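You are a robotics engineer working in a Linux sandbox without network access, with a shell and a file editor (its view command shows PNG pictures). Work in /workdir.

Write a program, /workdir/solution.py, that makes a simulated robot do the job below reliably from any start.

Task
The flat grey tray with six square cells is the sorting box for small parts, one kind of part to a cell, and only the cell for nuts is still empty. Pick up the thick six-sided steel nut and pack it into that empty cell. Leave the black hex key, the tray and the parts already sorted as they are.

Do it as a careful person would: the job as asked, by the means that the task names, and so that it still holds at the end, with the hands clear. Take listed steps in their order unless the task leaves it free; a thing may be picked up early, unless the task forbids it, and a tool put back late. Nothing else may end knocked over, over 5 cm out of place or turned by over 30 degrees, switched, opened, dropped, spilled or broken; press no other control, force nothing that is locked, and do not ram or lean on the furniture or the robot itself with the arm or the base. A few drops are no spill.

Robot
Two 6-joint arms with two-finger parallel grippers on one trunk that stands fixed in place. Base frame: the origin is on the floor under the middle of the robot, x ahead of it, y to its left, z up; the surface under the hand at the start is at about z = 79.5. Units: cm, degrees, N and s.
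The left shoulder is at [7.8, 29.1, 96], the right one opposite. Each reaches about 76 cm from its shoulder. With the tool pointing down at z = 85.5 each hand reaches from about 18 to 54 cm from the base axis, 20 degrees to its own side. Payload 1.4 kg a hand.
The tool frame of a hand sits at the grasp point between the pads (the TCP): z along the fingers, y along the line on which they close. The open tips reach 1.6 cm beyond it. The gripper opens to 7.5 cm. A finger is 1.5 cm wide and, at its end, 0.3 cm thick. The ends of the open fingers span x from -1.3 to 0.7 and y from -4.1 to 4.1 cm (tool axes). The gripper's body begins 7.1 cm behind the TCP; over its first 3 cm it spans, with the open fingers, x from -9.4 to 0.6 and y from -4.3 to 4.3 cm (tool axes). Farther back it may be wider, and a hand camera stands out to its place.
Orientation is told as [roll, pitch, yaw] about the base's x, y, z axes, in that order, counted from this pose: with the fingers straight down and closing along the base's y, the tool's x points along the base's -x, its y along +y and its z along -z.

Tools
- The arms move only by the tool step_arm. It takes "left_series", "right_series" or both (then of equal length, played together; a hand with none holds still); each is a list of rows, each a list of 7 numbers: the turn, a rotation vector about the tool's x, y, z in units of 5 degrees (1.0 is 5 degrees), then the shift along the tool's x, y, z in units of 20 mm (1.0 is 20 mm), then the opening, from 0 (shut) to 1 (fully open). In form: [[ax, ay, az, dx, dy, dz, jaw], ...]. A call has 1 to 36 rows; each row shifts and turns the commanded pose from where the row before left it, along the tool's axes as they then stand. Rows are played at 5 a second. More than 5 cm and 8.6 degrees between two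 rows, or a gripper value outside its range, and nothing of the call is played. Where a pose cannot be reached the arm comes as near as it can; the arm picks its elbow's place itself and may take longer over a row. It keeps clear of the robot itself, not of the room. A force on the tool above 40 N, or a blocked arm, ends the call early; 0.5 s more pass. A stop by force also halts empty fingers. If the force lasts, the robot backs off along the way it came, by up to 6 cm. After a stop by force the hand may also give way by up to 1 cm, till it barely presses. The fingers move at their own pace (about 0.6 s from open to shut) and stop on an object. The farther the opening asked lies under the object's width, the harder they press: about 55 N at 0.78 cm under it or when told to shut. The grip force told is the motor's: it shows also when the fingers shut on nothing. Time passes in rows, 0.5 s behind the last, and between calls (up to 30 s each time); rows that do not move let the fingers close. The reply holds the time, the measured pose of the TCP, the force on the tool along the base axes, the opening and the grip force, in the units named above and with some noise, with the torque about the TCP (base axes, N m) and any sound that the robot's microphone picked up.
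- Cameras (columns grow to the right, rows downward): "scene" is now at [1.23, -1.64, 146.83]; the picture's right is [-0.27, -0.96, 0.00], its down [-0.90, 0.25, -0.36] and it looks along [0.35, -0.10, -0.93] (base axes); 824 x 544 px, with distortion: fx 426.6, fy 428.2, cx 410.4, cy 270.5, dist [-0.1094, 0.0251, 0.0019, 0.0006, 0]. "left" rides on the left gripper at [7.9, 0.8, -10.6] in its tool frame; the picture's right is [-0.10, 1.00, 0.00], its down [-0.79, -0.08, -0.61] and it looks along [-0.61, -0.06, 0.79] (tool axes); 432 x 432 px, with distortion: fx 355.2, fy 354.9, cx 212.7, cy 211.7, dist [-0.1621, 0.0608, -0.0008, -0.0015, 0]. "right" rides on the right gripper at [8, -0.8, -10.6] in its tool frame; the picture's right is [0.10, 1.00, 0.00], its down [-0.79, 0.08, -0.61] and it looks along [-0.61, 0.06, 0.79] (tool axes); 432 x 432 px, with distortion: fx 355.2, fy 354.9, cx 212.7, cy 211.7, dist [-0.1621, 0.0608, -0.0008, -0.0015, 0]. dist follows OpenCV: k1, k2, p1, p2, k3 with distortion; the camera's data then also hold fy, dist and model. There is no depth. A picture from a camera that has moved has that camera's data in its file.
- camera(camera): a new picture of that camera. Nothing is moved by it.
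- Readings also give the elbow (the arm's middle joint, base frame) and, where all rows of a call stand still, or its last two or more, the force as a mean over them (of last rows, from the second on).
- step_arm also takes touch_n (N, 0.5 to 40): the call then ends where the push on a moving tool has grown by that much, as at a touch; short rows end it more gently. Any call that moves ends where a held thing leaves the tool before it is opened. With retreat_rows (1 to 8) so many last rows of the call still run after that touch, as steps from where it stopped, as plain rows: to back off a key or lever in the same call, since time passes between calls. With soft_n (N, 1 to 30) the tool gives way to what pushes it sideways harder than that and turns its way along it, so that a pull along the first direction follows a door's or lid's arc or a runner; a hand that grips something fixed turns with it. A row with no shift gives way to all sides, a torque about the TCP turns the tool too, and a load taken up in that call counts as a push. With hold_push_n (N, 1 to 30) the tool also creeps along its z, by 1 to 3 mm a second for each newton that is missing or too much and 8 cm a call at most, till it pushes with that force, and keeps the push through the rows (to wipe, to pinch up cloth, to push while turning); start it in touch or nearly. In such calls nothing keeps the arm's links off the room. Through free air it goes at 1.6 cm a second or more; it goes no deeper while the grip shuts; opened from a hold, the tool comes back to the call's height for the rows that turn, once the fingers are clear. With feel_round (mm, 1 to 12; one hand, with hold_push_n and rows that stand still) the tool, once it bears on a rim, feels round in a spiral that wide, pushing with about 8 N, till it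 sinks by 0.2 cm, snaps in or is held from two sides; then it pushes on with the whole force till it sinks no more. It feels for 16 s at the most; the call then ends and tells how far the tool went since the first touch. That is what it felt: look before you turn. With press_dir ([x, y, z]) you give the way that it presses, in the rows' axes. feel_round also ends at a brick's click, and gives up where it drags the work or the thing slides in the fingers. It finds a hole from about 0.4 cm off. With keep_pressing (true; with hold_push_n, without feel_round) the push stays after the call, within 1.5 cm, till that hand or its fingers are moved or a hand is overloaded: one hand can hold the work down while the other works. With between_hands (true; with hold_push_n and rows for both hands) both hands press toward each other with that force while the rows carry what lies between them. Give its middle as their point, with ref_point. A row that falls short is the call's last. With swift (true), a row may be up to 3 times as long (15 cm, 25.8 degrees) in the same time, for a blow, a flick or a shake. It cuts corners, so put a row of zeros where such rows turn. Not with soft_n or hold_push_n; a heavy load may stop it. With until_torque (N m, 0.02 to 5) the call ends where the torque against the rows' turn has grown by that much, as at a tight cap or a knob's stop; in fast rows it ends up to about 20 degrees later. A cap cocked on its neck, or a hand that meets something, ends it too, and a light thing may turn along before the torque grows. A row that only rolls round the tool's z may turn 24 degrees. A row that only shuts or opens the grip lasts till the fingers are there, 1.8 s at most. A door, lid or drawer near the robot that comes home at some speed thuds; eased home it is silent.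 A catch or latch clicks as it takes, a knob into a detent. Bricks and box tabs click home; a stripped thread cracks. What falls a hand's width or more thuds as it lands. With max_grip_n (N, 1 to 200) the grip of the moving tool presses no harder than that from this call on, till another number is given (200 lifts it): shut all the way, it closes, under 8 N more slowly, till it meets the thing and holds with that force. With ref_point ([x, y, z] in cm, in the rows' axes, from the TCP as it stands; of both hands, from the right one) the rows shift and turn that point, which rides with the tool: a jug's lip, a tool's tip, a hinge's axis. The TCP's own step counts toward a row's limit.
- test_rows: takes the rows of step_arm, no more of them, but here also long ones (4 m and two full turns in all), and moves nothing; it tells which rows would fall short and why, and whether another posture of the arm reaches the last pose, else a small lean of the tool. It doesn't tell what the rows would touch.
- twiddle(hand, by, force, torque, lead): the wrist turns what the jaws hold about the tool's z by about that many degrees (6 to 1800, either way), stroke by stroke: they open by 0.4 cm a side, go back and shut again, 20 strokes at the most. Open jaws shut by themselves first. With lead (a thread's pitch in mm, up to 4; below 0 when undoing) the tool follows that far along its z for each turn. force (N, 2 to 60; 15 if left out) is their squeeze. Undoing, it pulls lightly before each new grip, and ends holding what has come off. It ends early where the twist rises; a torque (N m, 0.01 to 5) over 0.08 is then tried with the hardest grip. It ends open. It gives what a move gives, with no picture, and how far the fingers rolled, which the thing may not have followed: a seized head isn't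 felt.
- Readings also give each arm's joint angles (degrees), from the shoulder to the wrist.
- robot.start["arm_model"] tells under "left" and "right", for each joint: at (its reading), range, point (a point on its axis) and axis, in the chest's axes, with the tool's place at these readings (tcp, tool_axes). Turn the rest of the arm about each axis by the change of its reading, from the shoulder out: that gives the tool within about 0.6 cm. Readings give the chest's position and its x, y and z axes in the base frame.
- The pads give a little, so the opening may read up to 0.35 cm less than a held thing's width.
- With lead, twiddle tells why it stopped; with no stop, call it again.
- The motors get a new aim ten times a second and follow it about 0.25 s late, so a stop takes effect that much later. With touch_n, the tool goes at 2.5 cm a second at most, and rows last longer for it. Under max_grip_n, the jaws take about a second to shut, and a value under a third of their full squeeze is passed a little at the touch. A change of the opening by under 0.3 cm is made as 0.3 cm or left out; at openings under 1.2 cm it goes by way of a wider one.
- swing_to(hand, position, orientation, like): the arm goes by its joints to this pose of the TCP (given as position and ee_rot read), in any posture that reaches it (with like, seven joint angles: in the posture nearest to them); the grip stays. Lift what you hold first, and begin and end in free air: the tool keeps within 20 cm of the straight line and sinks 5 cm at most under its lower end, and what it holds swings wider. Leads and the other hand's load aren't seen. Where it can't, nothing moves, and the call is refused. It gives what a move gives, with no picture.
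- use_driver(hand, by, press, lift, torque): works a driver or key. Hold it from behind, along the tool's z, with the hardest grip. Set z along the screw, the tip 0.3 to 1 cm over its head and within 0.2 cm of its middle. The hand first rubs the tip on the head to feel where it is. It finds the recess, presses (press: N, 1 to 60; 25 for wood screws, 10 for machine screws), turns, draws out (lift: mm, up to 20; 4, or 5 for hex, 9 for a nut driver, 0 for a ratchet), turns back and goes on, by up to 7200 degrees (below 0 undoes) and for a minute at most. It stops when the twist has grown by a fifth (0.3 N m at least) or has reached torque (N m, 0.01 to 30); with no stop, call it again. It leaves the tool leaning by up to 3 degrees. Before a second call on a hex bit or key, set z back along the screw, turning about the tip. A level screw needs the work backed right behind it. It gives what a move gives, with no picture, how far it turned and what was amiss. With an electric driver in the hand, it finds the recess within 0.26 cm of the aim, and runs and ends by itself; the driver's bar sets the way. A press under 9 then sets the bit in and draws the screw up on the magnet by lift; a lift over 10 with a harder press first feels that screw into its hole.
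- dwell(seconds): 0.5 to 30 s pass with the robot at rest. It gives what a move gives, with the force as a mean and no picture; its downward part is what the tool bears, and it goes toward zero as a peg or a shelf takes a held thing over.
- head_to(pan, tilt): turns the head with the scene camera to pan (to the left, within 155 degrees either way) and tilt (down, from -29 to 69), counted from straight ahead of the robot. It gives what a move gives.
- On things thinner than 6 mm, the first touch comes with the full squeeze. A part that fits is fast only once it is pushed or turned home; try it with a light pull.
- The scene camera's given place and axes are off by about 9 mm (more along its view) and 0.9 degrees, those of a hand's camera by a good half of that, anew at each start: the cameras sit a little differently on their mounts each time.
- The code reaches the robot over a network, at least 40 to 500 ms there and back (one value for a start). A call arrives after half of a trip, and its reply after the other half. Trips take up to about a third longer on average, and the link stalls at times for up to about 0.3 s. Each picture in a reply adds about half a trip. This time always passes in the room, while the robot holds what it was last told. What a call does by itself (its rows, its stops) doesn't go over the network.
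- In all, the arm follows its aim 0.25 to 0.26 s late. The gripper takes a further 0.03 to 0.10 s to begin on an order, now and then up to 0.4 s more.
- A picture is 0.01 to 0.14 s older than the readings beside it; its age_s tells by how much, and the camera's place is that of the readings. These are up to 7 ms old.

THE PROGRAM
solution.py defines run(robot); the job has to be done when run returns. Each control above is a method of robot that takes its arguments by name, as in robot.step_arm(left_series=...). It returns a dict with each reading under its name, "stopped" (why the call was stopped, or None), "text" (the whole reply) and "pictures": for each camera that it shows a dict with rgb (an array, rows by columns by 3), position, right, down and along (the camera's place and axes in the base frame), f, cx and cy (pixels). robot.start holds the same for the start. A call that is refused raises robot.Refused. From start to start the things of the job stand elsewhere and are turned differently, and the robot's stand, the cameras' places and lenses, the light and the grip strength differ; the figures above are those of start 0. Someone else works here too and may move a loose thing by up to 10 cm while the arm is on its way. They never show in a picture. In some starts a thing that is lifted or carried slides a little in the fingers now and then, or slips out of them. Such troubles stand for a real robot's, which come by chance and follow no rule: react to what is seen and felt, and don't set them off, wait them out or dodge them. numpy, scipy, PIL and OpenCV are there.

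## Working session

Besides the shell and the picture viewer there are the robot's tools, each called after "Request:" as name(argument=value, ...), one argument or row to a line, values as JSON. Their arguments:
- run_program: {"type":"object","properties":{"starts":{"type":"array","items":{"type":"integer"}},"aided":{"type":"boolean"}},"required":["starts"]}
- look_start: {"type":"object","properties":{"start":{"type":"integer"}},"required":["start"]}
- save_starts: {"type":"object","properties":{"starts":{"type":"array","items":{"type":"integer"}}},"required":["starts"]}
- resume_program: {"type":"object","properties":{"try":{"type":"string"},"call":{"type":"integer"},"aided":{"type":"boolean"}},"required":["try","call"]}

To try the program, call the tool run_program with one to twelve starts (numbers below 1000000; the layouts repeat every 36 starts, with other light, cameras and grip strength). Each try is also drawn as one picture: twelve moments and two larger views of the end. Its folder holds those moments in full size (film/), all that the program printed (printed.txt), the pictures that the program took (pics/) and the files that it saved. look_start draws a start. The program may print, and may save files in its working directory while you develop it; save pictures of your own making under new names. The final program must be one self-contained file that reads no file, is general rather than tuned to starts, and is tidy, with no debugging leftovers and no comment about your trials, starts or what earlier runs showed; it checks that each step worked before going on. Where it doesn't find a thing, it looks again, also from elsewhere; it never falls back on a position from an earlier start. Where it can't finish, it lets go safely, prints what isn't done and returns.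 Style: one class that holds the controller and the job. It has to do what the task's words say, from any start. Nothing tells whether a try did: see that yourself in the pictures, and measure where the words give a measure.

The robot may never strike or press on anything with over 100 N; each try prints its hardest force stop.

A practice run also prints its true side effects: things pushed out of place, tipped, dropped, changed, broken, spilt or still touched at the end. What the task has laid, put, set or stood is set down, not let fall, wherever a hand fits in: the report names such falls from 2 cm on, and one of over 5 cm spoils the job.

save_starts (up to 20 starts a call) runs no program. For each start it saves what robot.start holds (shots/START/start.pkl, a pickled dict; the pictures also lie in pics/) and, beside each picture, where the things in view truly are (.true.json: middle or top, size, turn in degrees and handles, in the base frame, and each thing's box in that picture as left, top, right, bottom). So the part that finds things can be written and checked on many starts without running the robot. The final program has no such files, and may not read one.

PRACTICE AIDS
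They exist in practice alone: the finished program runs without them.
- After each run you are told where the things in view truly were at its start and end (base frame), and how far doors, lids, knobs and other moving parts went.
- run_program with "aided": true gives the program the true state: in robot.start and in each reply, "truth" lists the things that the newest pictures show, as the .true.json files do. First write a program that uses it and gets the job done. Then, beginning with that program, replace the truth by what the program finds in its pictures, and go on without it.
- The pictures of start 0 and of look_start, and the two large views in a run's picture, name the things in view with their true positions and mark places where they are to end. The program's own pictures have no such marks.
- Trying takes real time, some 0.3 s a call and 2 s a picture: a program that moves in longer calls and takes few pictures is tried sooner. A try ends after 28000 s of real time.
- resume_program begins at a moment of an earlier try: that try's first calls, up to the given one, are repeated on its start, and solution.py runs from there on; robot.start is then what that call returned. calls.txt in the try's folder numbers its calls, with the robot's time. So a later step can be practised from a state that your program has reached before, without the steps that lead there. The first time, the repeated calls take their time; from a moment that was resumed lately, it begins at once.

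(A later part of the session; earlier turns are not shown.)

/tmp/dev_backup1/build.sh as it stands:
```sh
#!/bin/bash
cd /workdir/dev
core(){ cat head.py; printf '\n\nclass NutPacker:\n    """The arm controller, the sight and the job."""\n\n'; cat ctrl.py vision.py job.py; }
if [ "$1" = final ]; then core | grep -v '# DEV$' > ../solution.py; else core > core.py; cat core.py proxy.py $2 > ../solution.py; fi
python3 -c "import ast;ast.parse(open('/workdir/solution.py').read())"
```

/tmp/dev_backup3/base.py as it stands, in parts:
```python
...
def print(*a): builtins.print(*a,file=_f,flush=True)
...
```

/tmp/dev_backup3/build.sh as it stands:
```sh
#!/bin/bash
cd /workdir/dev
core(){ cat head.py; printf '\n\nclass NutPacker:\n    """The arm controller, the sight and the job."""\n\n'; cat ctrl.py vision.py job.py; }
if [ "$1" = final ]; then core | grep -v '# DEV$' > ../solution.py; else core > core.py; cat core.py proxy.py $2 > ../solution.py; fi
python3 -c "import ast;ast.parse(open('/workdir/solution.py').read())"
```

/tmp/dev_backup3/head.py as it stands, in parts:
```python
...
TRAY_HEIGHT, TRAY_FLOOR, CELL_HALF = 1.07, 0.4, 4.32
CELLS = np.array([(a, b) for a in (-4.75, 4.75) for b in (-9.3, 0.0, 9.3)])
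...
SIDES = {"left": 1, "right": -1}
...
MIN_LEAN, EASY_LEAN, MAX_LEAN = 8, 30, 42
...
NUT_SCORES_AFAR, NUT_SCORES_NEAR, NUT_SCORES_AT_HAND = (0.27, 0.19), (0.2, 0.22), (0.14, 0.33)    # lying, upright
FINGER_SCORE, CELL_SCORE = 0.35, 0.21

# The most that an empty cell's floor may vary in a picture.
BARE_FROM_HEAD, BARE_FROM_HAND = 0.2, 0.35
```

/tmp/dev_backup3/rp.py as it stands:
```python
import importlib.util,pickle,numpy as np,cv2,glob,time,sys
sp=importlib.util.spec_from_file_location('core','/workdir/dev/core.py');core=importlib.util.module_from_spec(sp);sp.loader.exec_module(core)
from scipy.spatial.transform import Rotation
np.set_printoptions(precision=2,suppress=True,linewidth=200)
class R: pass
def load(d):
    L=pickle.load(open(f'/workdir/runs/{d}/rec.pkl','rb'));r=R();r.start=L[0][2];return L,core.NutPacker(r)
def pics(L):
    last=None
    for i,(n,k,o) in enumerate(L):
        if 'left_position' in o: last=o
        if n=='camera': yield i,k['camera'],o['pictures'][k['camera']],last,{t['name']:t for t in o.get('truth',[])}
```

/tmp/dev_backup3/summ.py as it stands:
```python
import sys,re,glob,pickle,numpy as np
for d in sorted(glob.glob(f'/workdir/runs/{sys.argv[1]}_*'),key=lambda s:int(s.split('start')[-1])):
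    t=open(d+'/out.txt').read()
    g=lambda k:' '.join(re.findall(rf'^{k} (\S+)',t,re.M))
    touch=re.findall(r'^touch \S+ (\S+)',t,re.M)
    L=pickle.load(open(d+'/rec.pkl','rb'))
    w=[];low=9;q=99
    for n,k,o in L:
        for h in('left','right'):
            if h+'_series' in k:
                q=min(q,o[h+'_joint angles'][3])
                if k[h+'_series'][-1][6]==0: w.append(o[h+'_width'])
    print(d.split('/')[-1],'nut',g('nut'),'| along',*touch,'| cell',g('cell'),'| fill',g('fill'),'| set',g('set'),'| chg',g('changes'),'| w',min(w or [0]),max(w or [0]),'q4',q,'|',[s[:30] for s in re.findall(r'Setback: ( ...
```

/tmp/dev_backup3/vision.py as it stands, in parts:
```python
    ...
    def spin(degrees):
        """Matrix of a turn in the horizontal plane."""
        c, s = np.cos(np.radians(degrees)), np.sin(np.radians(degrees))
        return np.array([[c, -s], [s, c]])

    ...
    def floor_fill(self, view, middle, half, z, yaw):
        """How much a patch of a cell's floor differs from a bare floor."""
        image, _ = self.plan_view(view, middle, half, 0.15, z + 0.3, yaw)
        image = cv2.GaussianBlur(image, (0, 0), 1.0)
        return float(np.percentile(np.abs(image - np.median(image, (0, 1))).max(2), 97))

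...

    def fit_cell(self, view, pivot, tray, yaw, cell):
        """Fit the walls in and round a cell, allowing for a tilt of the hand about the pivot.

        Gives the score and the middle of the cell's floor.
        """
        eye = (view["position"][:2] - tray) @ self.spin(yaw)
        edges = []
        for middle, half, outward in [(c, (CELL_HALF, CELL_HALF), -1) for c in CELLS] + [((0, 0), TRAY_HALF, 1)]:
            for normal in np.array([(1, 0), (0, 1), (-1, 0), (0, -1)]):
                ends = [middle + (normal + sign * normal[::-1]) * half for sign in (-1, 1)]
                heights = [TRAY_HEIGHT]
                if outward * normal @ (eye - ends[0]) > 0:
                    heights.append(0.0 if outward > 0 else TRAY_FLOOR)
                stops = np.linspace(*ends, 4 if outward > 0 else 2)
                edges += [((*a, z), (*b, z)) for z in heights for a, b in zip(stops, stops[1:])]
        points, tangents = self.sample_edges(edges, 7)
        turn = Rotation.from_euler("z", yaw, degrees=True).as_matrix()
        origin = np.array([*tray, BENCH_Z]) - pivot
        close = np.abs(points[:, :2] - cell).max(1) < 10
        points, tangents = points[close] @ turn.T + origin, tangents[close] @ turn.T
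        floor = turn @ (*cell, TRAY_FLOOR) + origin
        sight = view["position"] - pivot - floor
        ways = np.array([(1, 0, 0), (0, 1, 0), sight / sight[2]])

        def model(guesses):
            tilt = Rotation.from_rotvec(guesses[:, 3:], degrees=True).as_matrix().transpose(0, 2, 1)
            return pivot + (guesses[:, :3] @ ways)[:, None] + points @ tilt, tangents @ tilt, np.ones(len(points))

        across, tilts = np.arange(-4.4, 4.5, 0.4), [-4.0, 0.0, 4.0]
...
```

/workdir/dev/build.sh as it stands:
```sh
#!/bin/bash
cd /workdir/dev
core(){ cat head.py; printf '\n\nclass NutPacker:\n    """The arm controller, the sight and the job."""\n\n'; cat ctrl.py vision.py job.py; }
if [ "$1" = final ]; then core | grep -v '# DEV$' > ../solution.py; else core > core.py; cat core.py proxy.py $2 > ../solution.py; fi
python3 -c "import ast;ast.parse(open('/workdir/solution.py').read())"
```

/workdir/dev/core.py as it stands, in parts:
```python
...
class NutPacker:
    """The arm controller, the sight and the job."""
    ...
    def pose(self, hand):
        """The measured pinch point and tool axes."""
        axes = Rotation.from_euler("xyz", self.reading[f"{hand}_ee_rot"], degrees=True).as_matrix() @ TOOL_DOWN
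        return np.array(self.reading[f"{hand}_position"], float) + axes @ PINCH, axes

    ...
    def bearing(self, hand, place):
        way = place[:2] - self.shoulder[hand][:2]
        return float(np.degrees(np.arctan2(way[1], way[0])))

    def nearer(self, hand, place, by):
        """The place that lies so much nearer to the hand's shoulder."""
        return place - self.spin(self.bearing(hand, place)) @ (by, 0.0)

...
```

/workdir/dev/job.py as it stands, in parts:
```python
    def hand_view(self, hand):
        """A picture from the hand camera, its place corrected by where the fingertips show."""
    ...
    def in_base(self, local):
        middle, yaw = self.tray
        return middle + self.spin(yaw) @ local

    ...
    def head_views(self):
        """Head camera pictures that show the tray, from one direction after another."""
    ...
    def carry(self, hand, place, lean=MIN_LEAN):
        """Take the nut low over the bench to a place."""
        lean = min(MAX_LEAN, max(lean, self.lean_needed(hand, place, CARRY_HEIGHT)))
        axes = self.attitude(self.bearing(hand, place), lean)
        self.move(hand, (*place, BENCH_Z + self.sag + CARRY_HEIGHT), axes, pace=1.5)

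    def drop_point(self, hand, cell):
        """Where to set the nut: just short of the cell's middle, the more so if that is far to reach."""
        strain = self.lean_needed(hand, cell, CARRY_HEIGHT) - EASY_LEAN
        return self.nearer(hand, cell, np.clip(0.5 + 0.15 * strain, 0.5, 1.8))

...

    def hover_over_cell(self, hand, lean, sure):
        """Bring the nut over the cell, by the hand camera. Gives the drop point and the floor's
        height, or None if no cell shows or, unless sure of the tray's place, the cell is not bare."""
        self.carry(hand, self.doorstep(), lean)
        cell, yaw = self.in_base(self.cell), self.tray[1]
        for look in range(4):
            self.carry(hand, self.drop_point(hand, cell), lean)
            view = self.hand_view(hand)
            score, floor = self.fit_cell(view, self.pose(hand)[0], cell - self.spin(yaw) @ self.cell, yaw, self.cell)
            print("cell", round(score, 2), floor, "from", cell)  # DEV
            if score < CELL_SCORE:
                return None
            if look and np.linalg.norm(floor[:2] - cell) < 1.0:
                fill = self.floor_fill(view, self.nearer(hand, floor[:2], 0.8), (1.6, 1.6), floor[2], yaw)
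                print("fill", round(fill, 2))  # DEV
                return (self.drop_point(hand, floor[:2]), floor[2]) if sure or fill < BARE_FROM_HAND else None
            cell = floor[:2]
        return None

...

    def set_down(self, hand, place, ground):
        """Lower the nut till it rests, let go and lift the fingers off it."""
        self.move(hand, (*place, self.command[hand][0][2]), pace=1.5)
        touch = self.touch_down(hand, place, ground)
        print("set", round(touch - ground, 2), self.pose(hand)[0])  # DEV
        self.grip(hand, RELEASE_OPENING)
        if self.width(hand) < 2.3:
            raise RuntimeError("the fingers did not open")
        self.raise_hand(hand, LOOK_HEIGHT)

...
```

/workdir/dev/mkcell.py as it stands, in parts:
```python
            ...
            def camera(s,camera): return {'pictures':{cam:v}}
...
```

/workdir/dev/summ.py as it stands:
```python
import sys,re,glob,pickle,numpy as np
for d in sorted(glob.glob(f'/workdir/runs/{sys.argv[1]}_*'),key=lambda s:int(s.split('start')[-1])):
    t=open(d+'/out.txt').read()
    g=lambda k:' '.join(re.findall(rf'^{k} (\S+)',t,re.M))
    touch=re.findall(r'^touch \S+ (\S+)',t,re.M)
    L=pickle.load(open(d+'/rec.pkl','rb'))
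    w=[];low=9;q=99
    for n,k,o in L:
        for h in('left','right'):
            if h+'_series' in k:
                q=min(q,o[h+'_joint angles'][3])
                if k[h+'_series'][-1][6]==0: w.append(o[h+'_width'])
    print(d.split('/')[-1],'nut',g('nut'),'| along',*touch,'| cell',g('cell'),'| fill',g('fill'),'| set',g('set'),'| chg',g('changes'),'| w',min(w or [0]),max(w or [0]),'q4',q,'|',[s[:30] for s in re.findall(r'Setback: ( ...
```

View /tmp/fill.png

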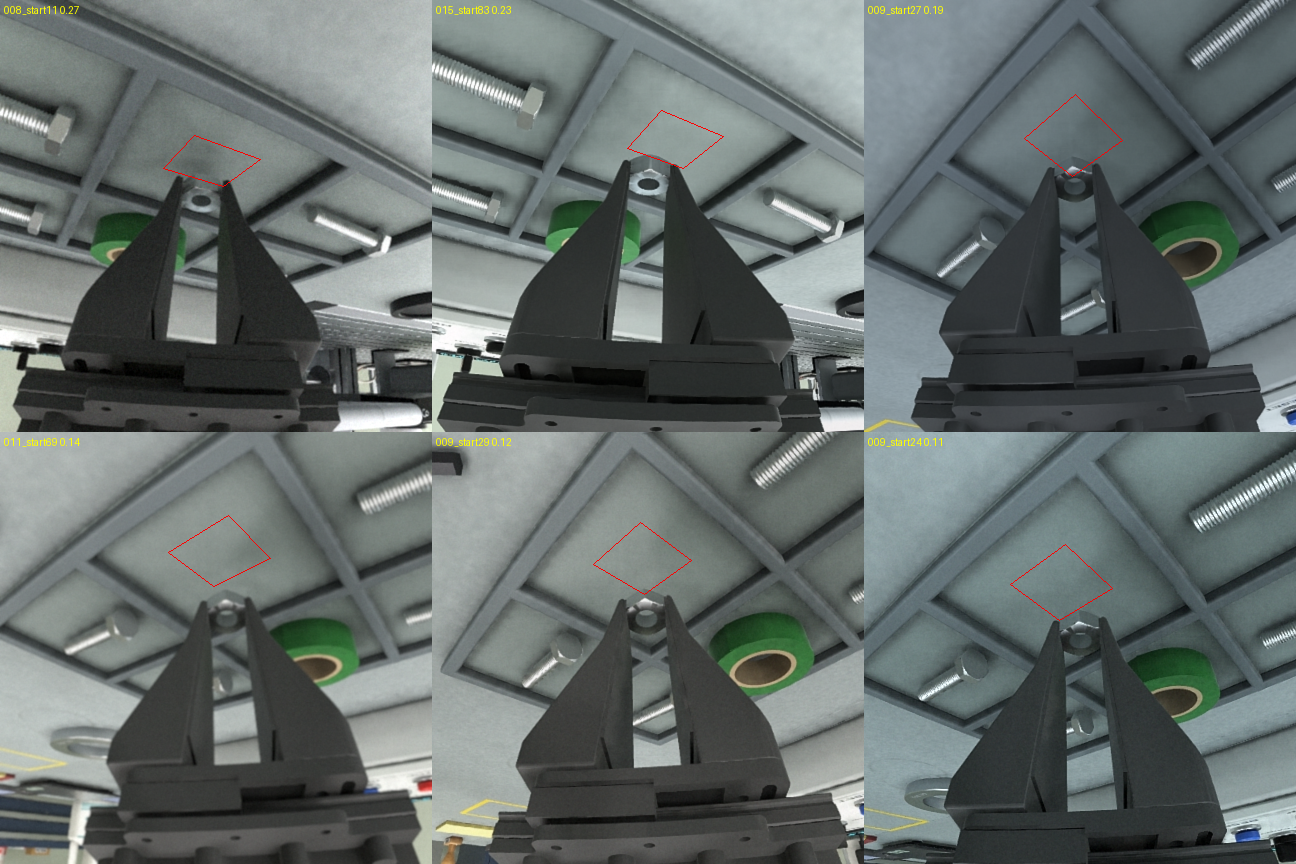

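```bash
cd /workdir/dev; python3 - <<'E'
s=open('job.py').read()
a=s.index('    def hover_over_cell'); b=s.index('    def set_down')
new='''    def hover_over_cell(self, hand, lean):
        """Bring the nut over the cell, by the hand camera. Gives the drop point and the floor's
        height, or None if no bare cell shows."""
        self.carry(hand, self.doorstep(), lean)
        cell = expected = self.in_base(self.cell)
        for extent, least_score in [WHOLE_TRAY] + 5 * [NEAR_WALLS]:
            self.carry(hand, self.drop_point(hand, cell), lean)
            view = self.hand_view(hand)
            score, floor = self.fit_cell(view, self.pose(hand)[0], cell, extent)
            print("cell", round(score, 2), floor, "from", cell)  # DEV
            if score < least_score:
                return None
            settled = extent == NEAR_WALLS[0] and np.linalg.norm(floor[:2] - cell) < 1.0
            cell = floor[:2]
            if not settled:
                continue
            fill = self.floor_fill(view, self.nearer(hand, cell, 0.8), (1.1, 2.2), floor[2], self.bearing(hand, cell))
            print("fill", round(fill, 2))  # DEV
            if fill < BARE_FROM_HAND:
                return self.drop_point(hand, cell), floor[2]
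            # The cells look alike, so this may be a neighbour of the empty one.
            places = [cell + expected - self.in_base(other) for other in CELLS if (other != self.cell).any()]
            cell = min(places, key=lambda place: np.linalg.norm(place - expected))
            if np.linalg.norm(cell - expected) > 6.5:
                return None
        return None

    def place(self, hand):
        """Set the nut down in its cell. If that does not show, stand aside and look from the head."""
        lean = min(EASY_LEAN, np.degrees(np.arccos(-self.command[hand][1][2, 2])))
        for _ in range(3):
            found = self.hover_over_cell(hand, lean)
            if found:
                self.set_down(hand, *found)
                return
            doorstep = self.doorstep()
            self.carry(hand, doorstep, lean)
            self.carry(hand, np.array([doorstep[0], 30.0 * SIDES[hand]]), lean)
            next(self.head_views(), None)
        raise RuntimeError("the empty cell could not be made out from close by")

'''
open('job.py','w').write(s[:a]+new+s[b:])
s=open('vision.py').read()
old=s[s.index('    def fit_cell'):s.index('        eye = (view["position"][:2] - tray)')]
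new='''    def fit_cell(self, view, pivot, near, extent):
        """Fit the walls within an extent of the nut's cell, allowing for a tilt of the hand about the pivot.

        Gives the score and the middle of the cell's floor.
        """
        yaw = self.tray[1]
        tray = near - self.spin(yaw) @ self.cell
'''
s=s.replace(old,new).replace('np.abs(points[:, :2] - cell).max(1) < 10','np.abs(points[:, :2] - self.cell).max(1) < extent').replace('floor = turn @ (*cell, TRAY_FLOOR)','floor = turn @ (*self.cell, TRAY_FLOOR)')
open('vision.py','w').write(s)
s=open('head.py').read()
s=s.replace('FINGER_SCORE, CELL_SCORE = 0.35, 0.21\n','FINGER_SCORE = 0.35\n\n# Fits of the cell: how far round it the walls count, and the least score.\nWHOLE_TRAY, NEAR_WALLS = (15.0, 0.15), (10.0, 0.21)\n').replace('0.2, 0.35\n','0.2, 0.35\n')
open('head.py','w').write(s)
E
./build.sh dev; cat > t19.py <<'E'
from rp import *
import multiprocessing as mp
cv2.setNumThreads(1)
A=pickle.load(open('/tmp/cellds.pkl','rb'));N=pickle.load(open('/tmp/nutds.pkl','rb'))
L,P=load('018_start102')
def one(a):
    P.tray=(None,a['yaw']);P.cell=a['cell']
    d=a['true'][:2]-a['pt'][:2];near=a['true'][:2]
    if np.linalg.norm(d)>5: near=near-(0,9.3*np.sign(d[1]))
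    s,fl=P.fit_cell(a['view'],a['pt'],near,10)
    return np.linalg.norm(d)>5,P.floor_fill(a['view'],P.nearer(a['cam'],fl[:2],0.8),(1.1,2.2),fl[2],P.bearing(a['cam'],fl[:2]))
def null(a):
    P.tray=(None,0.);P.cell=np.array([-4.75,0]);near=a['pt'][:2]+(0.5,0)
    return [P.fit_cell(a['view'],a['pt'],near,e)[0] for e in (15,10)]
if __name__=='__main__':
    B=[a for a in A if not a['first']]
    with mp.Pool(2) as p:
        R=p.map(one,B)
        print('bare',np.sort([f for w,f in R if not w]).round(2)[-12:],'bolt',np.sort([f for w,f in R if w]).round(2))
        Z=np.array(p.map(null,[a for a in N if a['stage']==1][::2]))
    print(len(Z),np.sort(Z[:,0]).round(2),np.sort(Z[:,1]).round(2))
E
time python3 t19.py
```

```text
bare [0.11 0.11 0.11 0.12 0.12 0.12 0.13 0.14 0.14 0.15 0.16 0.18] bolt [0.63 0.66 0.66 0.67 0.67 0.7  2.19]
54 [0.04 0.07 0.08 0.08 0.08 0.09 0.09 0.09 0.09 0.09 0.09 0.09 0.1  0.1  0.11 0.11 0.11 0.12 0.12 0.12 0.12 0.13 0.13 0.13 0.14 0.14 0.14 0.14 0.14 0.15 0.15 0.15 0.16 0.16 0.16 0.16 0.16 0.16 0.17
 0.17 0.19 0.2  0.2  0.22 0.22 0.23 0.26 0.27 0.27 0.3  0.37 0.39 0.48 0.54] [0.09 0.11 0.12 0.13 0.14 0.14 0.15 0.15 0.15 0.15 0.15 0.16 0.16 0.16 0.17 0.17 0.17 0.17 0.17 0.18 0.18 0.18 0.18 0.18 0.18 0.18 0.19 0.19 0.19 0.19 0.19 0.2  0.21 0.21 0.21 0.22 0.22 0.22 0.23
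 0.26 0.26 0.27 0.28 0.28 0.29 0.31 0.31 0.32 0.33 0.35 0.45 0.46 0.47 0.52]
real	1m19.479s
user	2m27.534s
sys	0m4.769s
```

```bash
cd /workdir/dev; python3 - <<'E'
s=open('job.py').read()
s=s.replace('''        for extent, least_score in [WHOLE_TRAY] + 5 * [NEAR_WALLS]:
''','''        for look in range(6):
            extent, least_score = NEAR_WALLS if look else WHOLE_TRAY
''').replace('settled = extent == NEAR_WALLS[0] and','settled = look and')
open('job.py','w').write(s)
s=open('head.py').read()
s=s.replace('BARE_FROM_HAND = 0.2, 0.35','BARE_FROM_HAND = 0.2, 0.4')
open('head.py','w').write(s)
E
cat > faults3.py <<'E'

_fc=NutPacker.fit_cell
_n=[0]
def _bad(self,view,pivot,near,extent):
    s,f=_fc(self,view,pivot,near,extent)
    if extent>12 and _n[0]==0:
        _n[0]=1
        f=f+np.array([0,-9.3*np.sign(f[1]-near[1]),0]); print('injected neighbour')
    return s,f
NutPacker.fit_cell=_bad
E
./build.sh dev faults3.py; tail -12 head.py
```

```text
# The least scores at which a fit is believed.
TRAY_SCORE, SPOT_SCORE, SURE_SPOT_SCORE = 0.23, 0.06, 0.31
PACKED_SCORE, STRAY_SCORE = 0.11, 0.13
NUT_SCORES_AFAR, NUT_SCORES_NEAR, NUT_SCORES_AT_HAND = (0.27, 0.19), (0.2, 0.22), (0.14, 0.33)    # lying, upright
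FINGER_SCORE = 0.35

# Fits of the cell: how far round it the walls count, and the least score.
WHOLE_TRAY, NEAR_WALLS = (15.0, 0.15), (10.0, 0.21)

# The most that an empty cell's floor may vary in a picture.
BARE_FROM_HEAD, BARE_FROM_HAND = 0.2, 0.4
```

Request:
run_program(
  starts=[102,42,83,97],
)

```text
start 102: the program ran to its end; ended at 54 s after 41 calls; force stops 0; side effects: none; picture: runs/019_start102/film.png
truly, at the start (base frame, cm): nut middle [38.3, 0.0, 79.9], turned -46.0 degrees; middle front tray well top [60.3, 4.3, 79.8], turned -90.0 degrees; hex key middle [45.3, -12.4, 79.9], turned 121.0 degrees; bolt middle [60.2, -4.9, 80.8], turned -90.0 degrees; bolt middle [60.3, 13.7, 80.8], turned -90.0 degrees; six-well puck tray middle [65.0, 4.3, 80.1], turned -90.0 degrees; bolt middle [69.8, -4.9, 80.8], turned -90.0 degrees
truly, at the end (base frame, cm): nut middle [60.2, 4.6, 80.3], turned -23.0 degrees; middle front tray well top [60.3, 4.4, 79.8], turned -90.0 degrees; hex key middle [45.3, -12.4, 79.9], turned 121.0 degrees
truly, parts that move: stop button slides from 0 (shut) to 4 (open) mm: -0 at the start, -0 to -0 on the way, -0 at the end; reset button slides from 0 (shut) to 4 (open) mm: -0 at the start, -0 to -0 on the way, -0 at the end; start button slides from 0 (shut) to 4 (open) mm: -0 at the start, -0 to -0 on the way, -0 at the end; jog button slides from 0 (shut) to 4 (open) mm: -0 at the start, -0 to -0 on the way, -0 at the end; read button slides from 0 (shut) to 4 (open) mm: -0 at the start, -0 to -0 on the way, -0 at the end; zero button slides from 0 (shut) to 4 (open) mm: -0 at the start, -0 to -0 on the way, -0 at the end; direction switch turns from -30 (shut) to 30 (open)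 degrees: -30 at the start, -30 to -30 on the way, -30 at the end

start 42: the program ran to its end; ended at 72 s after 52 calls; force stops 0; side effects: none; picture: runs/019_start42/film.png
truly, at the start (base frame, cm): nut middle [51.1, 5.6, 79.9], turned -165.0 degrees; middle front tray well top [60.3, -10.9, 79.8], turned -90.0 degrees; hex key middle [47.5, -13.4, 79.9], turned -165.0 degrees; bolt middle [60.2, -20.1, 80.8], turned -90.0 degrees; bolt middle [60.3, -1.5, 80.8], turned -90.0 degrees; six-well puck tray middle [65.0, -10.9, 80.1], turned -90.0 degrees; insulating tape middle [69.8, -10.9, 80.8], turned -90.0 degrees; puck carrier middle [69.5, 24.0, 80.1], turned -90.0 degrees; bolt middle [69.8, -20.1, 80.8], turned -90.0 degrees; bolt middle [69.8, -1.7, 80.8], turned -90.0 degrees
truly, at the end (base frame, cm): nut middle [60.4, -10.8, 80.3], turned 138.0 degrees; middle front tray well top [60.3, -10.9, 79.8], turned -90.0 degrees; hex key middle [47.5, -13.4, 79.9], turned -165.0 degrees
truly, parts that move: start button slides from 0 (shut) to 4 (open) mm: -0 at the start, -0 to -0 on the way, -0 at the end; stop button slides from 0 (shut) to 4 (open) mm: -0 at the start, -0 to -0 on the way, -0 at the end; reset button slides from 0 (shut) to 4 (open) mm: -0 at the start, -0 to -0 on the way, -0 at the end; jog button slides from 0 (shut) to 4 (open) mm: -0 at the start, -0 to -0 on the way, -0 at the end; read button slides from 0 (shut) to 4 (open) mm: -0 at the start, -0 to -0 on the way, -0 at the end; zero button slides from 0 (shut) to 4 (open) mm: -0 at the start, -0 to -0 on the way, -0 at the end

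start 83: the program ran to its end; ended at 66 s after 51 calls; force stops 0; side effects: none; picture: runs/019_start83/film.png
truly, at the start (base frame, cm): nut middle [52.5, -4.2, 79.9], turned -158.0 degrees; middle front tray well top [60.3, -6.3, 79.8], turned -90.0 degrees; hex key middle [45.8, -25.0, 79.9], turned -82.0 degrees; bolt middle [60.3, 3.1, 80.8], turned -90.0 degrees; bolt middle [60.2, -15.5, 80.8], turned -90.0 degrees; six-well puck tray middle [65.0, -6.3, 80.1], turned -90.0 degrees; bolt middle [69.8, 2.9, 80.8], turned -90.0 degrees
truly, at the end (base frame, cm): nut middle [60.4, -6.1, 80.3], turned -157.0 degrees; middle front tray well top [60.3, -6.1, 79.8], turned -90.0 degrees; hex key middle [45.8, -25.0, 79.9], turned -82.0 degrees
truly, parts that move: jog button slides from 0 (shut) to 4 (open) mm: -0 at the start, -0 to -0 on the way, -0 at the end; reset button slides from 0 (shut) to 4 (open) mm: -0 at the start, -0 to -0 on the way, -0 at the end; read button slides from 0 (shut) to 4 (open) mm: -0 at the start, -0 to -0 on the way, -0 at the end; stop button slides from 0 (shut) to 4 (open) mm: -0 at the start, -0 to -0 on the way, -0 at the end; zero button slides from 0 (shut) to 4 (open) mm: -0 at the start, -0 to -0 on the way, -0 at the end; start button slides from 0 (shut) to 4 (open) mm: -0 at the start, -0 to -0 on the way, -0 at the end; emergency stop knob slides from 0 (shut) to 8 (open) mm: 0 at the start, 0 to 0 on the way, 0 at the end

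start 97: the program ran to its end; ended at 60 s after 41 calls; force stops 0; side effects: none; picture: runs/019_start97/film.png
truly, at the start (base frame, cm): nut middle [55.8, 19.4, 79.9], turned 179.0 degrees; middle front tray well top [65.3, 4.8, 79.8], turned -90.0 degrees; hex key middle [55.6, -14.1, 79.9], turned -97.0 degrees; bolt middle [65.3, 14.2, 80.8], turned -90.0 degrees; bolt middle [65.2, -4.4, 80.8], turned -90.0 degrees
truly, at the end (base frame, cm): nut middle [64.5, 5.4, 80.3], turned 160.0 degrees; middle front tray well top [65.3, 4.8, 79.8], turned -90.0 degrees; hex key middle [55.6, -14.1, 79.9], turned -97.0 degrees
truly, parts that move: start button slides from 0 (shut) to 4 (open) mm: -0 at the start, -0 to -0 on the way, -0 at the end; stop button slides from 0 (shut) to 4 (open) mm: -0 at the start, -0 to -0 on the way, -0 at the end; reset button slides from 0 (shut) to 4 (open) mm: -0 at the start, -0 to -0 on the way, -0 at the end; jog button slides from 0 (shut) to 4 (open) mm: -0 at the start, -0 to -0 on the way, -0 at the end; read button slides from 0 (shut) to 4 (open) mm: -0 at the start, -0 to -0 on the way, -0 at the end; direction switch turns from -30 (shut) to 30 (open) degrees: -30 at the start, -30 to -30 on the way, -30 at the end
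```

```bash
cd /workdir/runs; for d in 019_*; do echo "== $d"; grep -v "^nut\|^spots\|^touch" $d/out.txt | cut -c1-120; done
```

```text
== 019_start102
survey [38.45 -1.5 ] (array([64.6,  2.2]), 0.5) [-4.75  0.  ]
fetch {'left': 18, 'right': 18} {'left': 31, 'right': 34} left left
injected neighbour
cell 0.24 [60.98 -4.09 79.38] from [59.85  2.16]
cell 0.32 [60.76 -4.28 79.16] from [60.98 -4.09]
fill 0.64
cell 0.32 [60.86  5.03 79.36] from [60.68  5.02]
fill 0.07
set -0.04 [60.51  5.13 79.86]
changes 0.25 [60.69  2.77] 0.05 [60.65 -9.23]
survey [60.69  2.77] (array([64.6,  2.2]), 0.5) [-4.75  0.  ]
Done: the nut lies in the tray's empty cell.
== 019_start42
survey [52.25  7.2 ] (array([65.4, -9.2]), 0.0) [-4.75  0.  ]
fetch {'left': 23, 'right': 40} {'left': 44, 'right': 27} right right
injected neighbour
cell 0.25 [60.27 -2.43 79.1 ] from [60.65 -9.2 ]
cell 0.31 [60.4  -2.04 79.1 ] from [60.27 -2.43]
fill 0.7
cell 0.35 [ 60.39 -11.5   79.13] from [ 60.4  -11.34]
fill 0.07
set 0.21 [ 60.51 -11.5   79.86]
changes 0.22 [61.8 -9.2]
survey [61.8 -9.2] (array([65.4, -9.2]), 0.0) [-4.75  0.  ]
Done: the nut lies in the tray's empty cell.
== 019_start83
survey [53.75 -4.2 ] (array([65.8, -6.6]), 1.5) [-4.75  0.  ]
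fetch {'left': 39, 'right': 29} {'left': 41, 'right': 30} right right
injected neighbour
cell 0.25 [ 60.88 -14.65  81.  ] from [61.05 -6.72]
cell 0.32 [ 61.51 -15.12  80.01] from [ 60.88 -14.65]
fill 0.57
cell 0.35 [60.88 -5.01 80.93] from [61.27 -5.82]
fill 0.07
set 0.08 [60.46 -5.16 81.55]
changes 0.29 [61.39 -6.59]
survey [61.39 -6.59] (array([65. , -6.8]), 1.5) [-4.75  0.  ]
Done: the nut lies in the tray's empty cell.
== 019_start97
survey [56.3  18.15] (array([69.6,  3.2]), 0.5) [-4.75  0.  ]
fetch {'left': 23, 'right': 65} {'left': 38, 'right': 45} left left
injected neighbour
cell 0.25 [65.66 -4.86 80.55] from [64.85  3.16]
cell 0.29 [65.27 -5.54 80.66] from [65.66 -4.86]
fill 0.71
cell 0.33 [66.12  4.34 80.34] from [65.19  3.76]
cell 0.33 [65.6   4.51 80.53] from [66.12  4.34]
fill 0.08
set 0.24 [64.43  4.96 81.35]
changes 0.23 [64.94  4.06]
survey [64.94  4.06] (array([69.6,  3.2]), 0.5) [-4.75  0.  ]
Done: the nut lies in the tray's empty cell.
```

```bash
cd /workdir/dev; ./build.sh dev
```

```text
(no output)
```

Request:
run_program(
  starts=[114,115,116,117,118,119,120,121,122,123,124,125],
)

```text
start 114: the program ran to its end; ended at 68 s after 50 calls; force stops 0; side effects: none; picture: runs/020_start114/film.png
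truly, at the start (base frame, cm): nut middle [51.1, 5.6, 79.9], turned -165.0 degrees; middle front tray well top [60.3, -10.9, 79.8], turned -90.0 degrees; hex key middle [47.5, -13.4, 79.9], turned -165.0 degrees; bolt middle [60.3, -1.5, 80.8], turned -90.0 degrees; bolt middle [60.2, -20.1, 80.8], turned -90.0 degrees
truly, at the end (base frame, cm): nut middle [60.2, -11.1, 80.3], turned -163.0 degrees; middle front tray well top [60.3, -10.9, 79.8], turned -90.0 degrees; hex key middle [47.5, -13.4, 79.9], turned -165.0 degrees
truly, parts that move: start button slides from 0 (shut) to 4 (open) mm: -0 at the start, -0 to -0 on the way, -0 at the end; stop button slides from 0 (shut) to 4 (open) mm: -0 at the start, -0 to -0 on the way, -0 at the end; reset button slides from 0 (shut) to 4 (open) mm: -0 at the start, -0 to -0 on the way, -0 at the end; jog button slides from 0 (shut) to 4 (open) mm: -0 at the start, -0 to -0 on the way, -0 at the end; read button slides from 0 (shut) to 4 (open) mm: -0 at the start, -0 to -0 on the way, -0 at the end; zero button slides from 0 (shut) to 4 (open) mm: -0 at the start, -0 to -0 on the way, -0 at the end

start 115: the program ran to its end; ended at 66 s after 56 calls; force stops 0; side effects: none; picture: runs/020_start115/film.png
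truly, at the start (base frame, cm): nut middle [44.9, 1.9, 79.9], turned 148.0 degrees; middle front tray well top [65.3, -12.7, 79.8], turned -90.0 degrees; hex key middle [51.2, -33.5, 79.9], turned -172.0 degrees; bolt middle [65.2, -21.9, 80.8], turned -90.0 degrees
truly, at the end (base frame, cm): nut middle [65.0, -13.0, 80.3], turned 137.0 degrees; middle front tray well top [65.3, -12.7, 79.8], turned -90.0 degrees; hex key middle [51.2, -33.5, 79.9], turned -172.0 degrees
truly, parts that move: start button slides from 0 (shut) to 4 (open) mm: -0 at the start, -0 to -0 on the way, -0 at the end; stop button slides from 0 (shut) to 4 (open) mm: -0 at the start, -0 to -0 on the way, -0 at the end; reset button slides from 0 (shut) to 4 (open) mm: -0 at the start, -0 to -0 on the way, -0 at the end; jog button slides from 0 (shut) to 4 (open) mm: -0 at the start, -0 to -0 on the way, -0 at the end; read button slides from 0 (shut) to 4 (open) mm: -0 at the start, -0 to -0 on the way, -0 at the end; zero button slides from 0 (shut) to 4 (open) mm: -0 at the start, -0 to -0 on the way, -0 at the end

start 116: the program ran to its end; ended at 51 s after 38 calls; force stops 0; side effects: none; picture: runs/020_start116/film.png
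truly, at the start (base frame, cm): nut middle [43.5, 9.7, 79.9], turned 101.0 degrees; middle front tray well top [65.3, -4.1, 79.8], turned -90.0 degrees; hex key middle [44.8, -13.7, 79.9], turned -75.0 degrees; bolt middle [65.2, -13.3, 80.8], turned -90.0 degrees; bolt middle [65.3, 5.3, 80.8], turned -90.0 degrees
truly, at the end (base frame, cm): nut middle [64.0, -4.7, 80.3], turned 83.0 degrees; middle front tray well top [65.3, -4.1, 79.8], turned -90.0 degrees; hex key middle [44.8, -13.7, 79.9], turned -75.0 degrees
truly, parts that move: jog button slides from 0 (shut) to 4 (open) mm: -0 at the start, -0 to -0 on the way, -0 at the end; reset button slides from 0 (shut) to 4 (open) mm: -0 at the start, -0 to -0 on the way, -0 at the end; read button slides from 0 (shut) to 4 (open) mm: -0 at the start, -0 to -0 on the way, -0 at the end; stop button slides from 0 (shut) to 4 (open) mm: -0 at the start, -0 to -0 on the way, -0 at the end; zero button slides from 0 (shut) to 4 (open) mm: -0 at the start, -0 to -0 on the way, -0 at the end; start button slides from 0 (shut) to 4 (open) mm: -0 at the start, -0 to -0 on the way, -0 at the end

start 117: the program ran to its end; ended at 58 s after 38 calls; force stops 0; side effects: none; picture: runs/020_start117/film.png
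truly, at the start (base frame, cm): nut middle [45.6, 0.3, 79.9], turned -23.0 degrees; middle front tray well top [55.5, -5.0, 79.8], turned -90.0 degrees; hex key middle [43.2, -15.0, 79.9], turned -90.0 degrees; bolt middle [55.4, -14.2, 80.8], turned -90.0 degrees; bolt middle [55.5, 4.4, 80.8], turned -90.0 degrees; six-well puck tray middle [60.2, -5.0, 80.1], turned -90.0 degrees; bolt middle [65.0, -14.2, 80.8], turned -90.0 degrees; insulating tape middle [65.0, -5.0, 80.8], turned -90.0 degrees; bolt middle [65.0, 4.2, 80.8], turned -90.0 degrees
truly, at the end (base frame, cm): nut middle [55.1, -4.9, 80.3], turned -33.0 degrees; middle front tray well top [55.5, -5.0, 79.8], turned -90.0 degrees; hex key middle [43.2, -15.0, 79.9], turned -90.0 degrees
truly, parts that move: stop button slides from 0 (shut) to 4 (open) mm: -0 at the start, -0 to -0 on the way, -0 at the end; reset button slides from 0 (shut) to 4 (open) mm: -0 at the start, -0 to -0 on the way, -0 at the end; start button slides from 0 (shut) to 4 (open) mm: -0 at the start, -0 to -0 on the way, -0 at the end; jog button slides from 0 (shut) to 4 (open) mm: -0 at the start, -0 to -0 on the way, -0 at the end; read button slides from 0 (shut) to 4 (open) mm: -0 at the start, -0 to -0 on the way, -0 at the end

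start 118: the program ran to its end; ended at 48 s after 37 calls; force stops 0; side effects: none; picture: runs/020_start118/film.png
truly, at the start (base frame, cm): nut middle [40.4, -1.3, 79.9], turned -146.0 degrees; middle front tray well top [55.3, 1.2, 79.8], turned -90.0 degrees; hex key middle [49.7, -21.3, 79.9], turned 81.0 degrees; bolt middle [55.3, 10.6, 80.8], turned -90.0 degrees; bolt middle [55.2, -8.0, 80.8], turned -90.0 degrees; six-well puck tray middle [60.0, 1.2, 80.1], turned -90.0 degrees; bolt middle [64.8, 10.4, 80.8], turned -90.0 degrees; puck carrier middle [64.5, 24.0, 80.1], turned -90.0 degrees; bolt middle [64.8, -8.0, 80.8], turned -90.0 degrees; insulating tape middle [64.8, 1.2, 80.8], turned -90.0 degrees
truly, at the end (base frame, cm): nut middle [55.2, 1.2, 80.3], turned -152.0 degrees; middle front tray well top [55.3, 1.2, 79.8], turned -90.0 degrees; hex key middle [49.7, -21.3, 79.9], turned 81.0 degrees
truly, parts that move: stop button slides from 0 (shut) to 4 (open) mm: -0 at the start, -0 to -0 on the way, -0 at the end; start button slides from 0 (shut) to 4 (open) mm: -0 at the start, -0 to -0 on the way, -0 at the end; reset button slides from 0 (shut) to 4 (open) mm: -0 at the start, -0 to -0 on the way, -0 at the end; jog button slides from 0 (shut) to 4 (open) mm: -0 at the start, -0 to -0 on the way, -0 at the end; read button slides from 0 (shut) to 4 (open) mm: -0 at the start, -0 to -0 on the way, -0 at the end; direction switch turns from -30 (shut) to 30 (open) degrees: -30 at the start, -30 to -30 on the way, -30 at the end

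start 119: the program ran to its end; ended at 100 s after 67 calls; force stops 0; side effects: none; picture: runs/020_start119/film.png
truly, at the start (base frame, cm): nut middle [52.5, -4.2, 79.9], turned -158.0 degrees; middle front tray well top [60.3, -6.3, 79.8], turned -90.0 degrees; hex key middle [45.8, -25.0, 79.9], turned -82.0 degrees; bolt middle [60.2, -15.5, 80.8], turned -90.0 degrees; bolt middle [60.3, 3.1, 80.8], turned -90.0 degrees; six-well puck tray middle [65.0, -6.3, 80.1], turned -90.0 degrees; bolt middle [69.8, -15.5, 80.8], turned -90.0 degrees
truly, at the end (base frame, cm): nut middle [60.3, -6.3, 80.3], turned -155.0 degrees; middle front tray well top [60.3, -6.3, 79.8], turned -90.0 degrees; hex key middle [45.8, -25.0, 79.9], turned -82.0 degrees
truly, parts that move: jog button slides from 0 (shut) to 4 (open) mm: -0 at the start, -0 to -0 on the way, -0 at the end; reset button slides from 0 (shut) to 4 (open) mm: -0 at the start, -0 to -0 on the way, -0 at the end; read button slides from 0 (shut) to 4 (open) mm: -0 at the start, -0 to -0 on the way, -0 at the end; stop button slides from 0 (shut) to 4 (open) mm: -0 at the start, -0 to -0 on the way, -0 at the end; zero button slides from 0 (shut) to 4 (open) mm: -0 at the start, -0 to -0 on the way, -0 at the end; start button slides from 0 (shut) to 4 (open) mm: -0 at the start, -0 to -0 on the way, -0 at the end

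start 120: the program ran to its end; ended at 52 s after 38 calls; force stops 0; side effects: none; picture: runs/020_start120/film.png
truly, at the start (base frame, cm): nut middle [47.9, -2.0, 79.9], turned -50.0 degrees; middle front tray well top [65.3, -12.6, 79.8], turned -90.0 degrees; hex key middle [46.5, -31.3, 79.9], turned -148.0 degrees; bolt middle [65.2, -21.8, 80.8], turned -90.0 degrees; bolt middle [65.3, -3.2, 80.8], turned -90.0 degrees; six-well puck tray middle [70.0, -12.6, 80.1], turned -90.0 degrees
truly, at the end (base frame, cm): nut middle [64.5, -12.8, 80.3], turned -44.0 degrees; middle front tray well top [65.3, -12.6, 79.8], turned -90.0 degrees; hex key middle [46.5, -31.3, 79.9], turned -148.0 degrees
truly, parts that move: stop button slides from 0 (shut) to 4 (open) mm: -0 at the start, -0 to -0 on the way, -0 at the end; reset button slides from 0 (shut) to 4 (open) mm: -0 at the start, -0 to -0 on the way, -0 at the end; start button slides from 0 (shut) to 4 (open) mm: -0 at the start, -0 to -0 on the way, -0 at the end; jog button slides from 0 (shut) to 4 (open) mm: -0 at the start, -0 to -0 on the way, -0 at the end; read button slides from 0 (shut) to 4 (open) mm: -0 at the start, -0 to -0 on the way, -0 at the end; zero button slides from 0 (shut) to 4 (open) mm: -0 at the start, -0 to -0 on the way, -0 at the end

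start 121: the program ran to its end; ended at 55 s after 38 calls; force stops 0; side effects: none; picture: runs/020_start121/film.png
truly, at the start (base frame, cm): nut middle [47.0, 14.0, 79.9], turned -28.0 degrees; middle front tray well top [55.3, -0.9, 79.8], turned -90.0 degrees; hex key middle [40.2, -6.5, 79.9], turned -37.0 degrees; bolt middle [55.2, -10.1, 80.8], turned -90.0 degrees; bolt middle [55.3, 8.5, 80.8], turned -90.0 degrees; six-well puck tray middle [60.0, -0.9, 80.1], turned -90.0 degrees; bolt middle [64.8, 8.3, 80.8], turned -90.0 degrees; bolt middle [64.8, -10.1, 80.8], turned -90.0 degrees; insulating tape middle [64.8, -0.9, 80.8], turned -90.0 degrees
truly, at the end (base frame, cm): nut middle [55.2, -0.6, 80.3], turned -31.0 degrees; middle front tray well top [55.3, -0.9, 79.8], turned -90.0 degrees; hex key middle [40.2, -6.5, 79.9], turned -37.0 degrees
truly, parts that move: start button slides from 0 (shut) to 4 (open) mm: -0 at the start, -0 to -0 on the way, -0 at the end; stop button slides from 0 (shut) to 4 (open) mm: -0 at the start, -0 to -0 on the way, -0 at the end; reset button slides from 0 (shut) to 4 (open) mm: -0 at the start, -0 to -0 on the way, -0 at the end; jog button slides from 0 (shut) to 4 (open) mm: -0 at the start, -0 to -0 on the way, -0 at the end; read button slides from 0 (shut) to 4 (open) mm: -0 at the start, -0 to -0 on the way, -0 at the end; zero button slides from 0 (shut) to 4 (open) mm: -0 at the start, -0 to -0 on the way, -0 at the end

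start 122: the program ran to its end; ended at 51 s after 38 calls; force stops 0; side effects: none; picture: runs/020_start122/film.png
truly, at the start (base frame, cm): nut middle [43.4, 8.3, 79.9], turned 165.0 degrees; middle front tray well top [60.3, -3.6, 79.8], turned -90.0 degrees; hex key middle [55.1, -26.1, 79.9], turned -24.0 degrees; bolt middle [60.2, -12.8, 80.8], turned -90.0 degrees; bolt middle [60.3, 5.8, 80.8], turned -90.0 degrees; six-well puck tray middle [65.0, -3.6, 80.1], turned -90.0 degrees; bolt middle [69.8, -12.8, 80.8], turned -90.0 degrees
truly, at the end (base frame, cm): nut middle [59.8, -3.6, 80.3], turned 146.0 degrees; middle front tray well top [60.3, -3.6, 79.8], turned -90.0 degrees; hex key middle [55.1, -26.1, 79.9], turned -24.0 degrees
truly, parts that move: stop button slides from 0 (shut) to 4 (open) mm: -0 at the start, -0 to -0 on the way, -0 at the end; start button slides from 0 (shut) to 4 (open) mm: -0 at the start, -0 to -0 on the way, -0 at the end; reset button slides from 0 (shut) to 4 (open) mm: -0 at the start, -0 to -0 on the way, -0 at the end; jog button slides from 0 (shut) to 4 (open) mm: -0 at the start, -0 to -0 on the way, -0 at the end; read button slides from 0 (shut) to 4 (open) mm: -0 at the start, -0 to -0 on the way, -0 at the end; zero button slides from 0 (shut) to 4 (open) mm: -0 at the start, -0 to -0 on the way, -0 at the end

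start 123: the program ran to its end; ended at 52 s after 38 calls; force stops 0; side effects: none; picture: runs/020_start123/film.png
truly, at the start (base frame, cm): nut middle [44.3, 5.2, 79.9], turned 58.0 degrees; middle front tray well top [55.3, 5.0, 79.8], turned -90.0 degrees; hex key middle [45.5, -11.9, 79.9], turned -87.0 degrees; bolt middle [55.3, 14.4, 80.8], turned -90.0 degrees; bolt middle [55.2, -4.2, 80.8], turned -90.0 degrees; six-well puck tray middle [60.0, 5.0, 80.1], turned -90.0 degrees; bolt middle [64.8, 14.2, 80.8], turned -90.0 degrees; insulating tape middle [64.8, 5.0, 80.8], turned -90.0 degrees; bolt middle [64.8, -4.2, 80.8], turned -90.0 degrees
truly, at the end (base frame, cm): nut middle [54.8, 5.4, 80.3], turned 33.0 degrees; middle front tray well top [55.3, 5.0, 79.8], turned -90.0 degrees; hex key middle [45.5, -11.9, 79.9], turned -87.0 degrees; bolt middle [55.3, 14.4, 80.8], turned -90.0 degrees
truly, parts that move: reset button slides from 0 (shut) to 4 (open) mm: -0 at the start, -0 to -0 on the way, -0 at the end; jog button slides from 0 (shut) to 4 (open) mm: -0 at the start, -0 to -0 on the way, -0 at the end; stop button slides from 0 (shut) to 4 (open) mm: -0 at the start, -0 to -0 on the way, -0 at the end; read button slides from 0 (shut) to 4 (open) mm: -0 at the start, -0 to -0 on the way, -0 at the end; start button slides from 0 (shut) to 4 (open) mm: -0 at the start, -0 to -0 on the way, -0 at the end

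start 124: the program ran to its end; ended at 53 s after 37 calls; force stops 0; side effects: none; picture: runs/020_start124/film.png
truly, at the start (base frame, cm): nut middle [39.5, 16.8, 79.9], turned 130.0 degrees; middle front tray well top [60.3, 3.3, 79.8], turned -90.0 degrees; hex key middle [47.0, -17.5, 79.9], turned -160.0 degrees; bolt middle [60.3, 12.7, 80.8], turned -90.0 degrees; bolt middle [60.2, -5.9, 80.8], turned -90.0 degrees; six-well puck tray middle [65.0, 3.3, 80.1], turned -90.0 degrees
truly, at the end (base frame, cm): nut middle [60.0, 3.6, 80.3], turned 96.0 degrees; middle front tray well top [60.3, 3.3, 79.8], turned -90.0 degrees; hex key middle [47.0, -17.5, 79.9], turned -160.0 degrees
truly, parts that move: stop button slides from 0 (shut) to 4 (open) mm: -0 at the start, -0 to -0 on the way, -0 at the end; start button slides from 0 (shut) to 4 (open) mm: -0 at the start, -0 to -0 on the way, -0 at the end; reset button slides from 0 (shut) to 4 (open) mm: -0 at the start, -0 to -0 on the way, -0 at the end; jog button slides from 0 (shut) to 4 (open) mm: -0 at the start, -0 to -0 on the way, -0 at the end; read button slides from 0 (shut) to 4 (open) mm: -0 at the start, -0 to -0 on the way, -0 at the end; zero button slides from 0 (shut) to 4 (open) mm: -0 at the start, -0 to -0 on the way, -0 at the end; direction switch turns from -30 (shut) to 30 (open) degrees: -30 at the start, -30 to -30 on the way, -30 at the end

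start 125: the program ran to its end; ended at 66 s after 39 calls; force stops 0; side effects: none; picture: runs/020_start125/film.png
truly, at the start (base frame, cm): nut middle [49.9, 2.8, 79.9], turned -3.0 degrees; middle front tray well top [60.1, 0.0, 79.8], turned -90.0 degrees; hex key middle [45.3, -13.7, 79.9], turned -99.0 degrees; bolt middle [60.1, 9.4, 80.8], turned -90.0 degrees; bolt middle [60.0, -9.2, 80.8], turned -90.0 degrees; puck carrier middle [64.5, 29.0, 80.1], turned -90.0 degrees; six-well puck tray middle [64.8, 0.0, 80.1], turned -90.0 degrees
truly, at the end (base frame, cm): nut middle [59.3, -0.4, 80.3], turned -34.0 degrees; middle front tray well top [60.1, 0.0, 79.8], turned -90.0 degrees; hex key middle [45.3, -13.7, 79.9], turned -99.0 degrees
truly, parts that move: stop button slides from 0 (shut) to 4 (open) mm: -0 at the start, -0 to -0 on the way, -0 at the end; reset button slides from 0 (shut) to 4 (open) mm: -0 at the start, -0 to -0 on the way, -0 at the end; start button slides from 0 (shut) to 4 (open) mm: -0 at the start, -0 to -0 on the way, -0 at the end; jog button slides from 0 (shut) to 4 (open) mm: -0 at the start, -0 to -0 on the way, -0 at the end; read button slides from 0 (shut) to 4 (open) mm: -0 at the start, -0 to -0 on the way, -0 at the end; zero button slides from 0 (shut) to 4 (open) mm: -0 at the start, -0 to -0 on the way, -0 at the end; camera hold switch turns from -30 (shut) to 30 (open) degrees: -30 at the start, -30 to -30 on the way, -30 at the end
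```

```bash
cd /workdir/dev; python3 summ.py 020
```

```text
020_start114 nut 0.46 0.38 0.42 0.53 | along 0.6 -0.11 | cell 0.23 0.32 | fill 0.06 | set 0.05 | chg 0.28 | w 1.52 1.52 q4 41.3 | [] Done: th
020_start115 nut 0.57 0.40 0.50 0.51 0.51 | along -0.55 -0.47 -0.1 | cell 0.24 0.31 | fill 0.06 | set 0.4 | chg 0.35 | w 1.51 1.51 q4 41.9 | [] Done: th
020_start116 nut 0.67 0.63 0.67 | along -0.26 | cell 0.34 0.44 | fill 0.05 | set 0.15 | chg 0.31 | w 1.52 1.52 q4 40.9 | [] Done: th
020_start117 nut 0.62 0.57 0.62 | along -0.26 | cell 0.28 0.38 | fill 0.05 | set 0.02 | chg 0.37 | w 1.51 1.51 q4 42.1 | [] Done: th
020_start118 nut 0.51 0.49 0.33 | along -0.18 | cell 0.21 0.24 | fill 0.09 | set 0.6 | chg 0.28 | w 1.51 1.51 q4 39.8 | [] Done: th
020_start119 nut 0.58 0.48 0.61 0.59 0.58 0.61 | along -0.87 0.35 -0.44 -0.19 | cell 0.32 0.4 | fill 0.05 | set 0.2 | chg 0.27 | w 1.51 1.51 q4 41.8 | [] Done: th
020_start120 nut 0.63 0.56 0.57 | along -0.05 | cell 0.25 0.33 | fill 0.05 | set 0.43 | chg 0.28 | w 1.52 1.52 q4 41.0 | [] Done: th
020_start121 nut 0.59 0.55 0.38 | along 0.05 | cell 0.27 0.32 | fill 0.11 | set -0.05 | chg 0.32 | w 1.51 1.51 q4 43.3 | [] Done: th
020_start122 nut 0.67 0.66 0.68 | along 0.03 | cell 0.28 0.36 | fill 0.05 | set 0.15 | chg 0.34 | w 1.5 1.5 q4 42.1 | [] Done: th
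020_start123 nut 0.49 0.47 0.33 | along -0.19 | cell 0.27 0.38 | fill 0.1 | set 0.06 | chg 0.23 | w 1.53 1.53 q4 40.5 | [] Done: th
020_start124 nut 0.52 0.48 0.44 | along -0.24 | cell 0.27 0.33 | fill 0.08 | set 0.53 | chg 0.24 | w 1.52 1.52 q4 40.8 | [] Done: th
020_start125 nut 0.52 0.57 0.62 | along 0.27 | cell 0.29 0.38 | fill 0.05 | set -0.06 | chg 0.24 | w 1.51 1.51 q4 42.4 | [] Done: th
```

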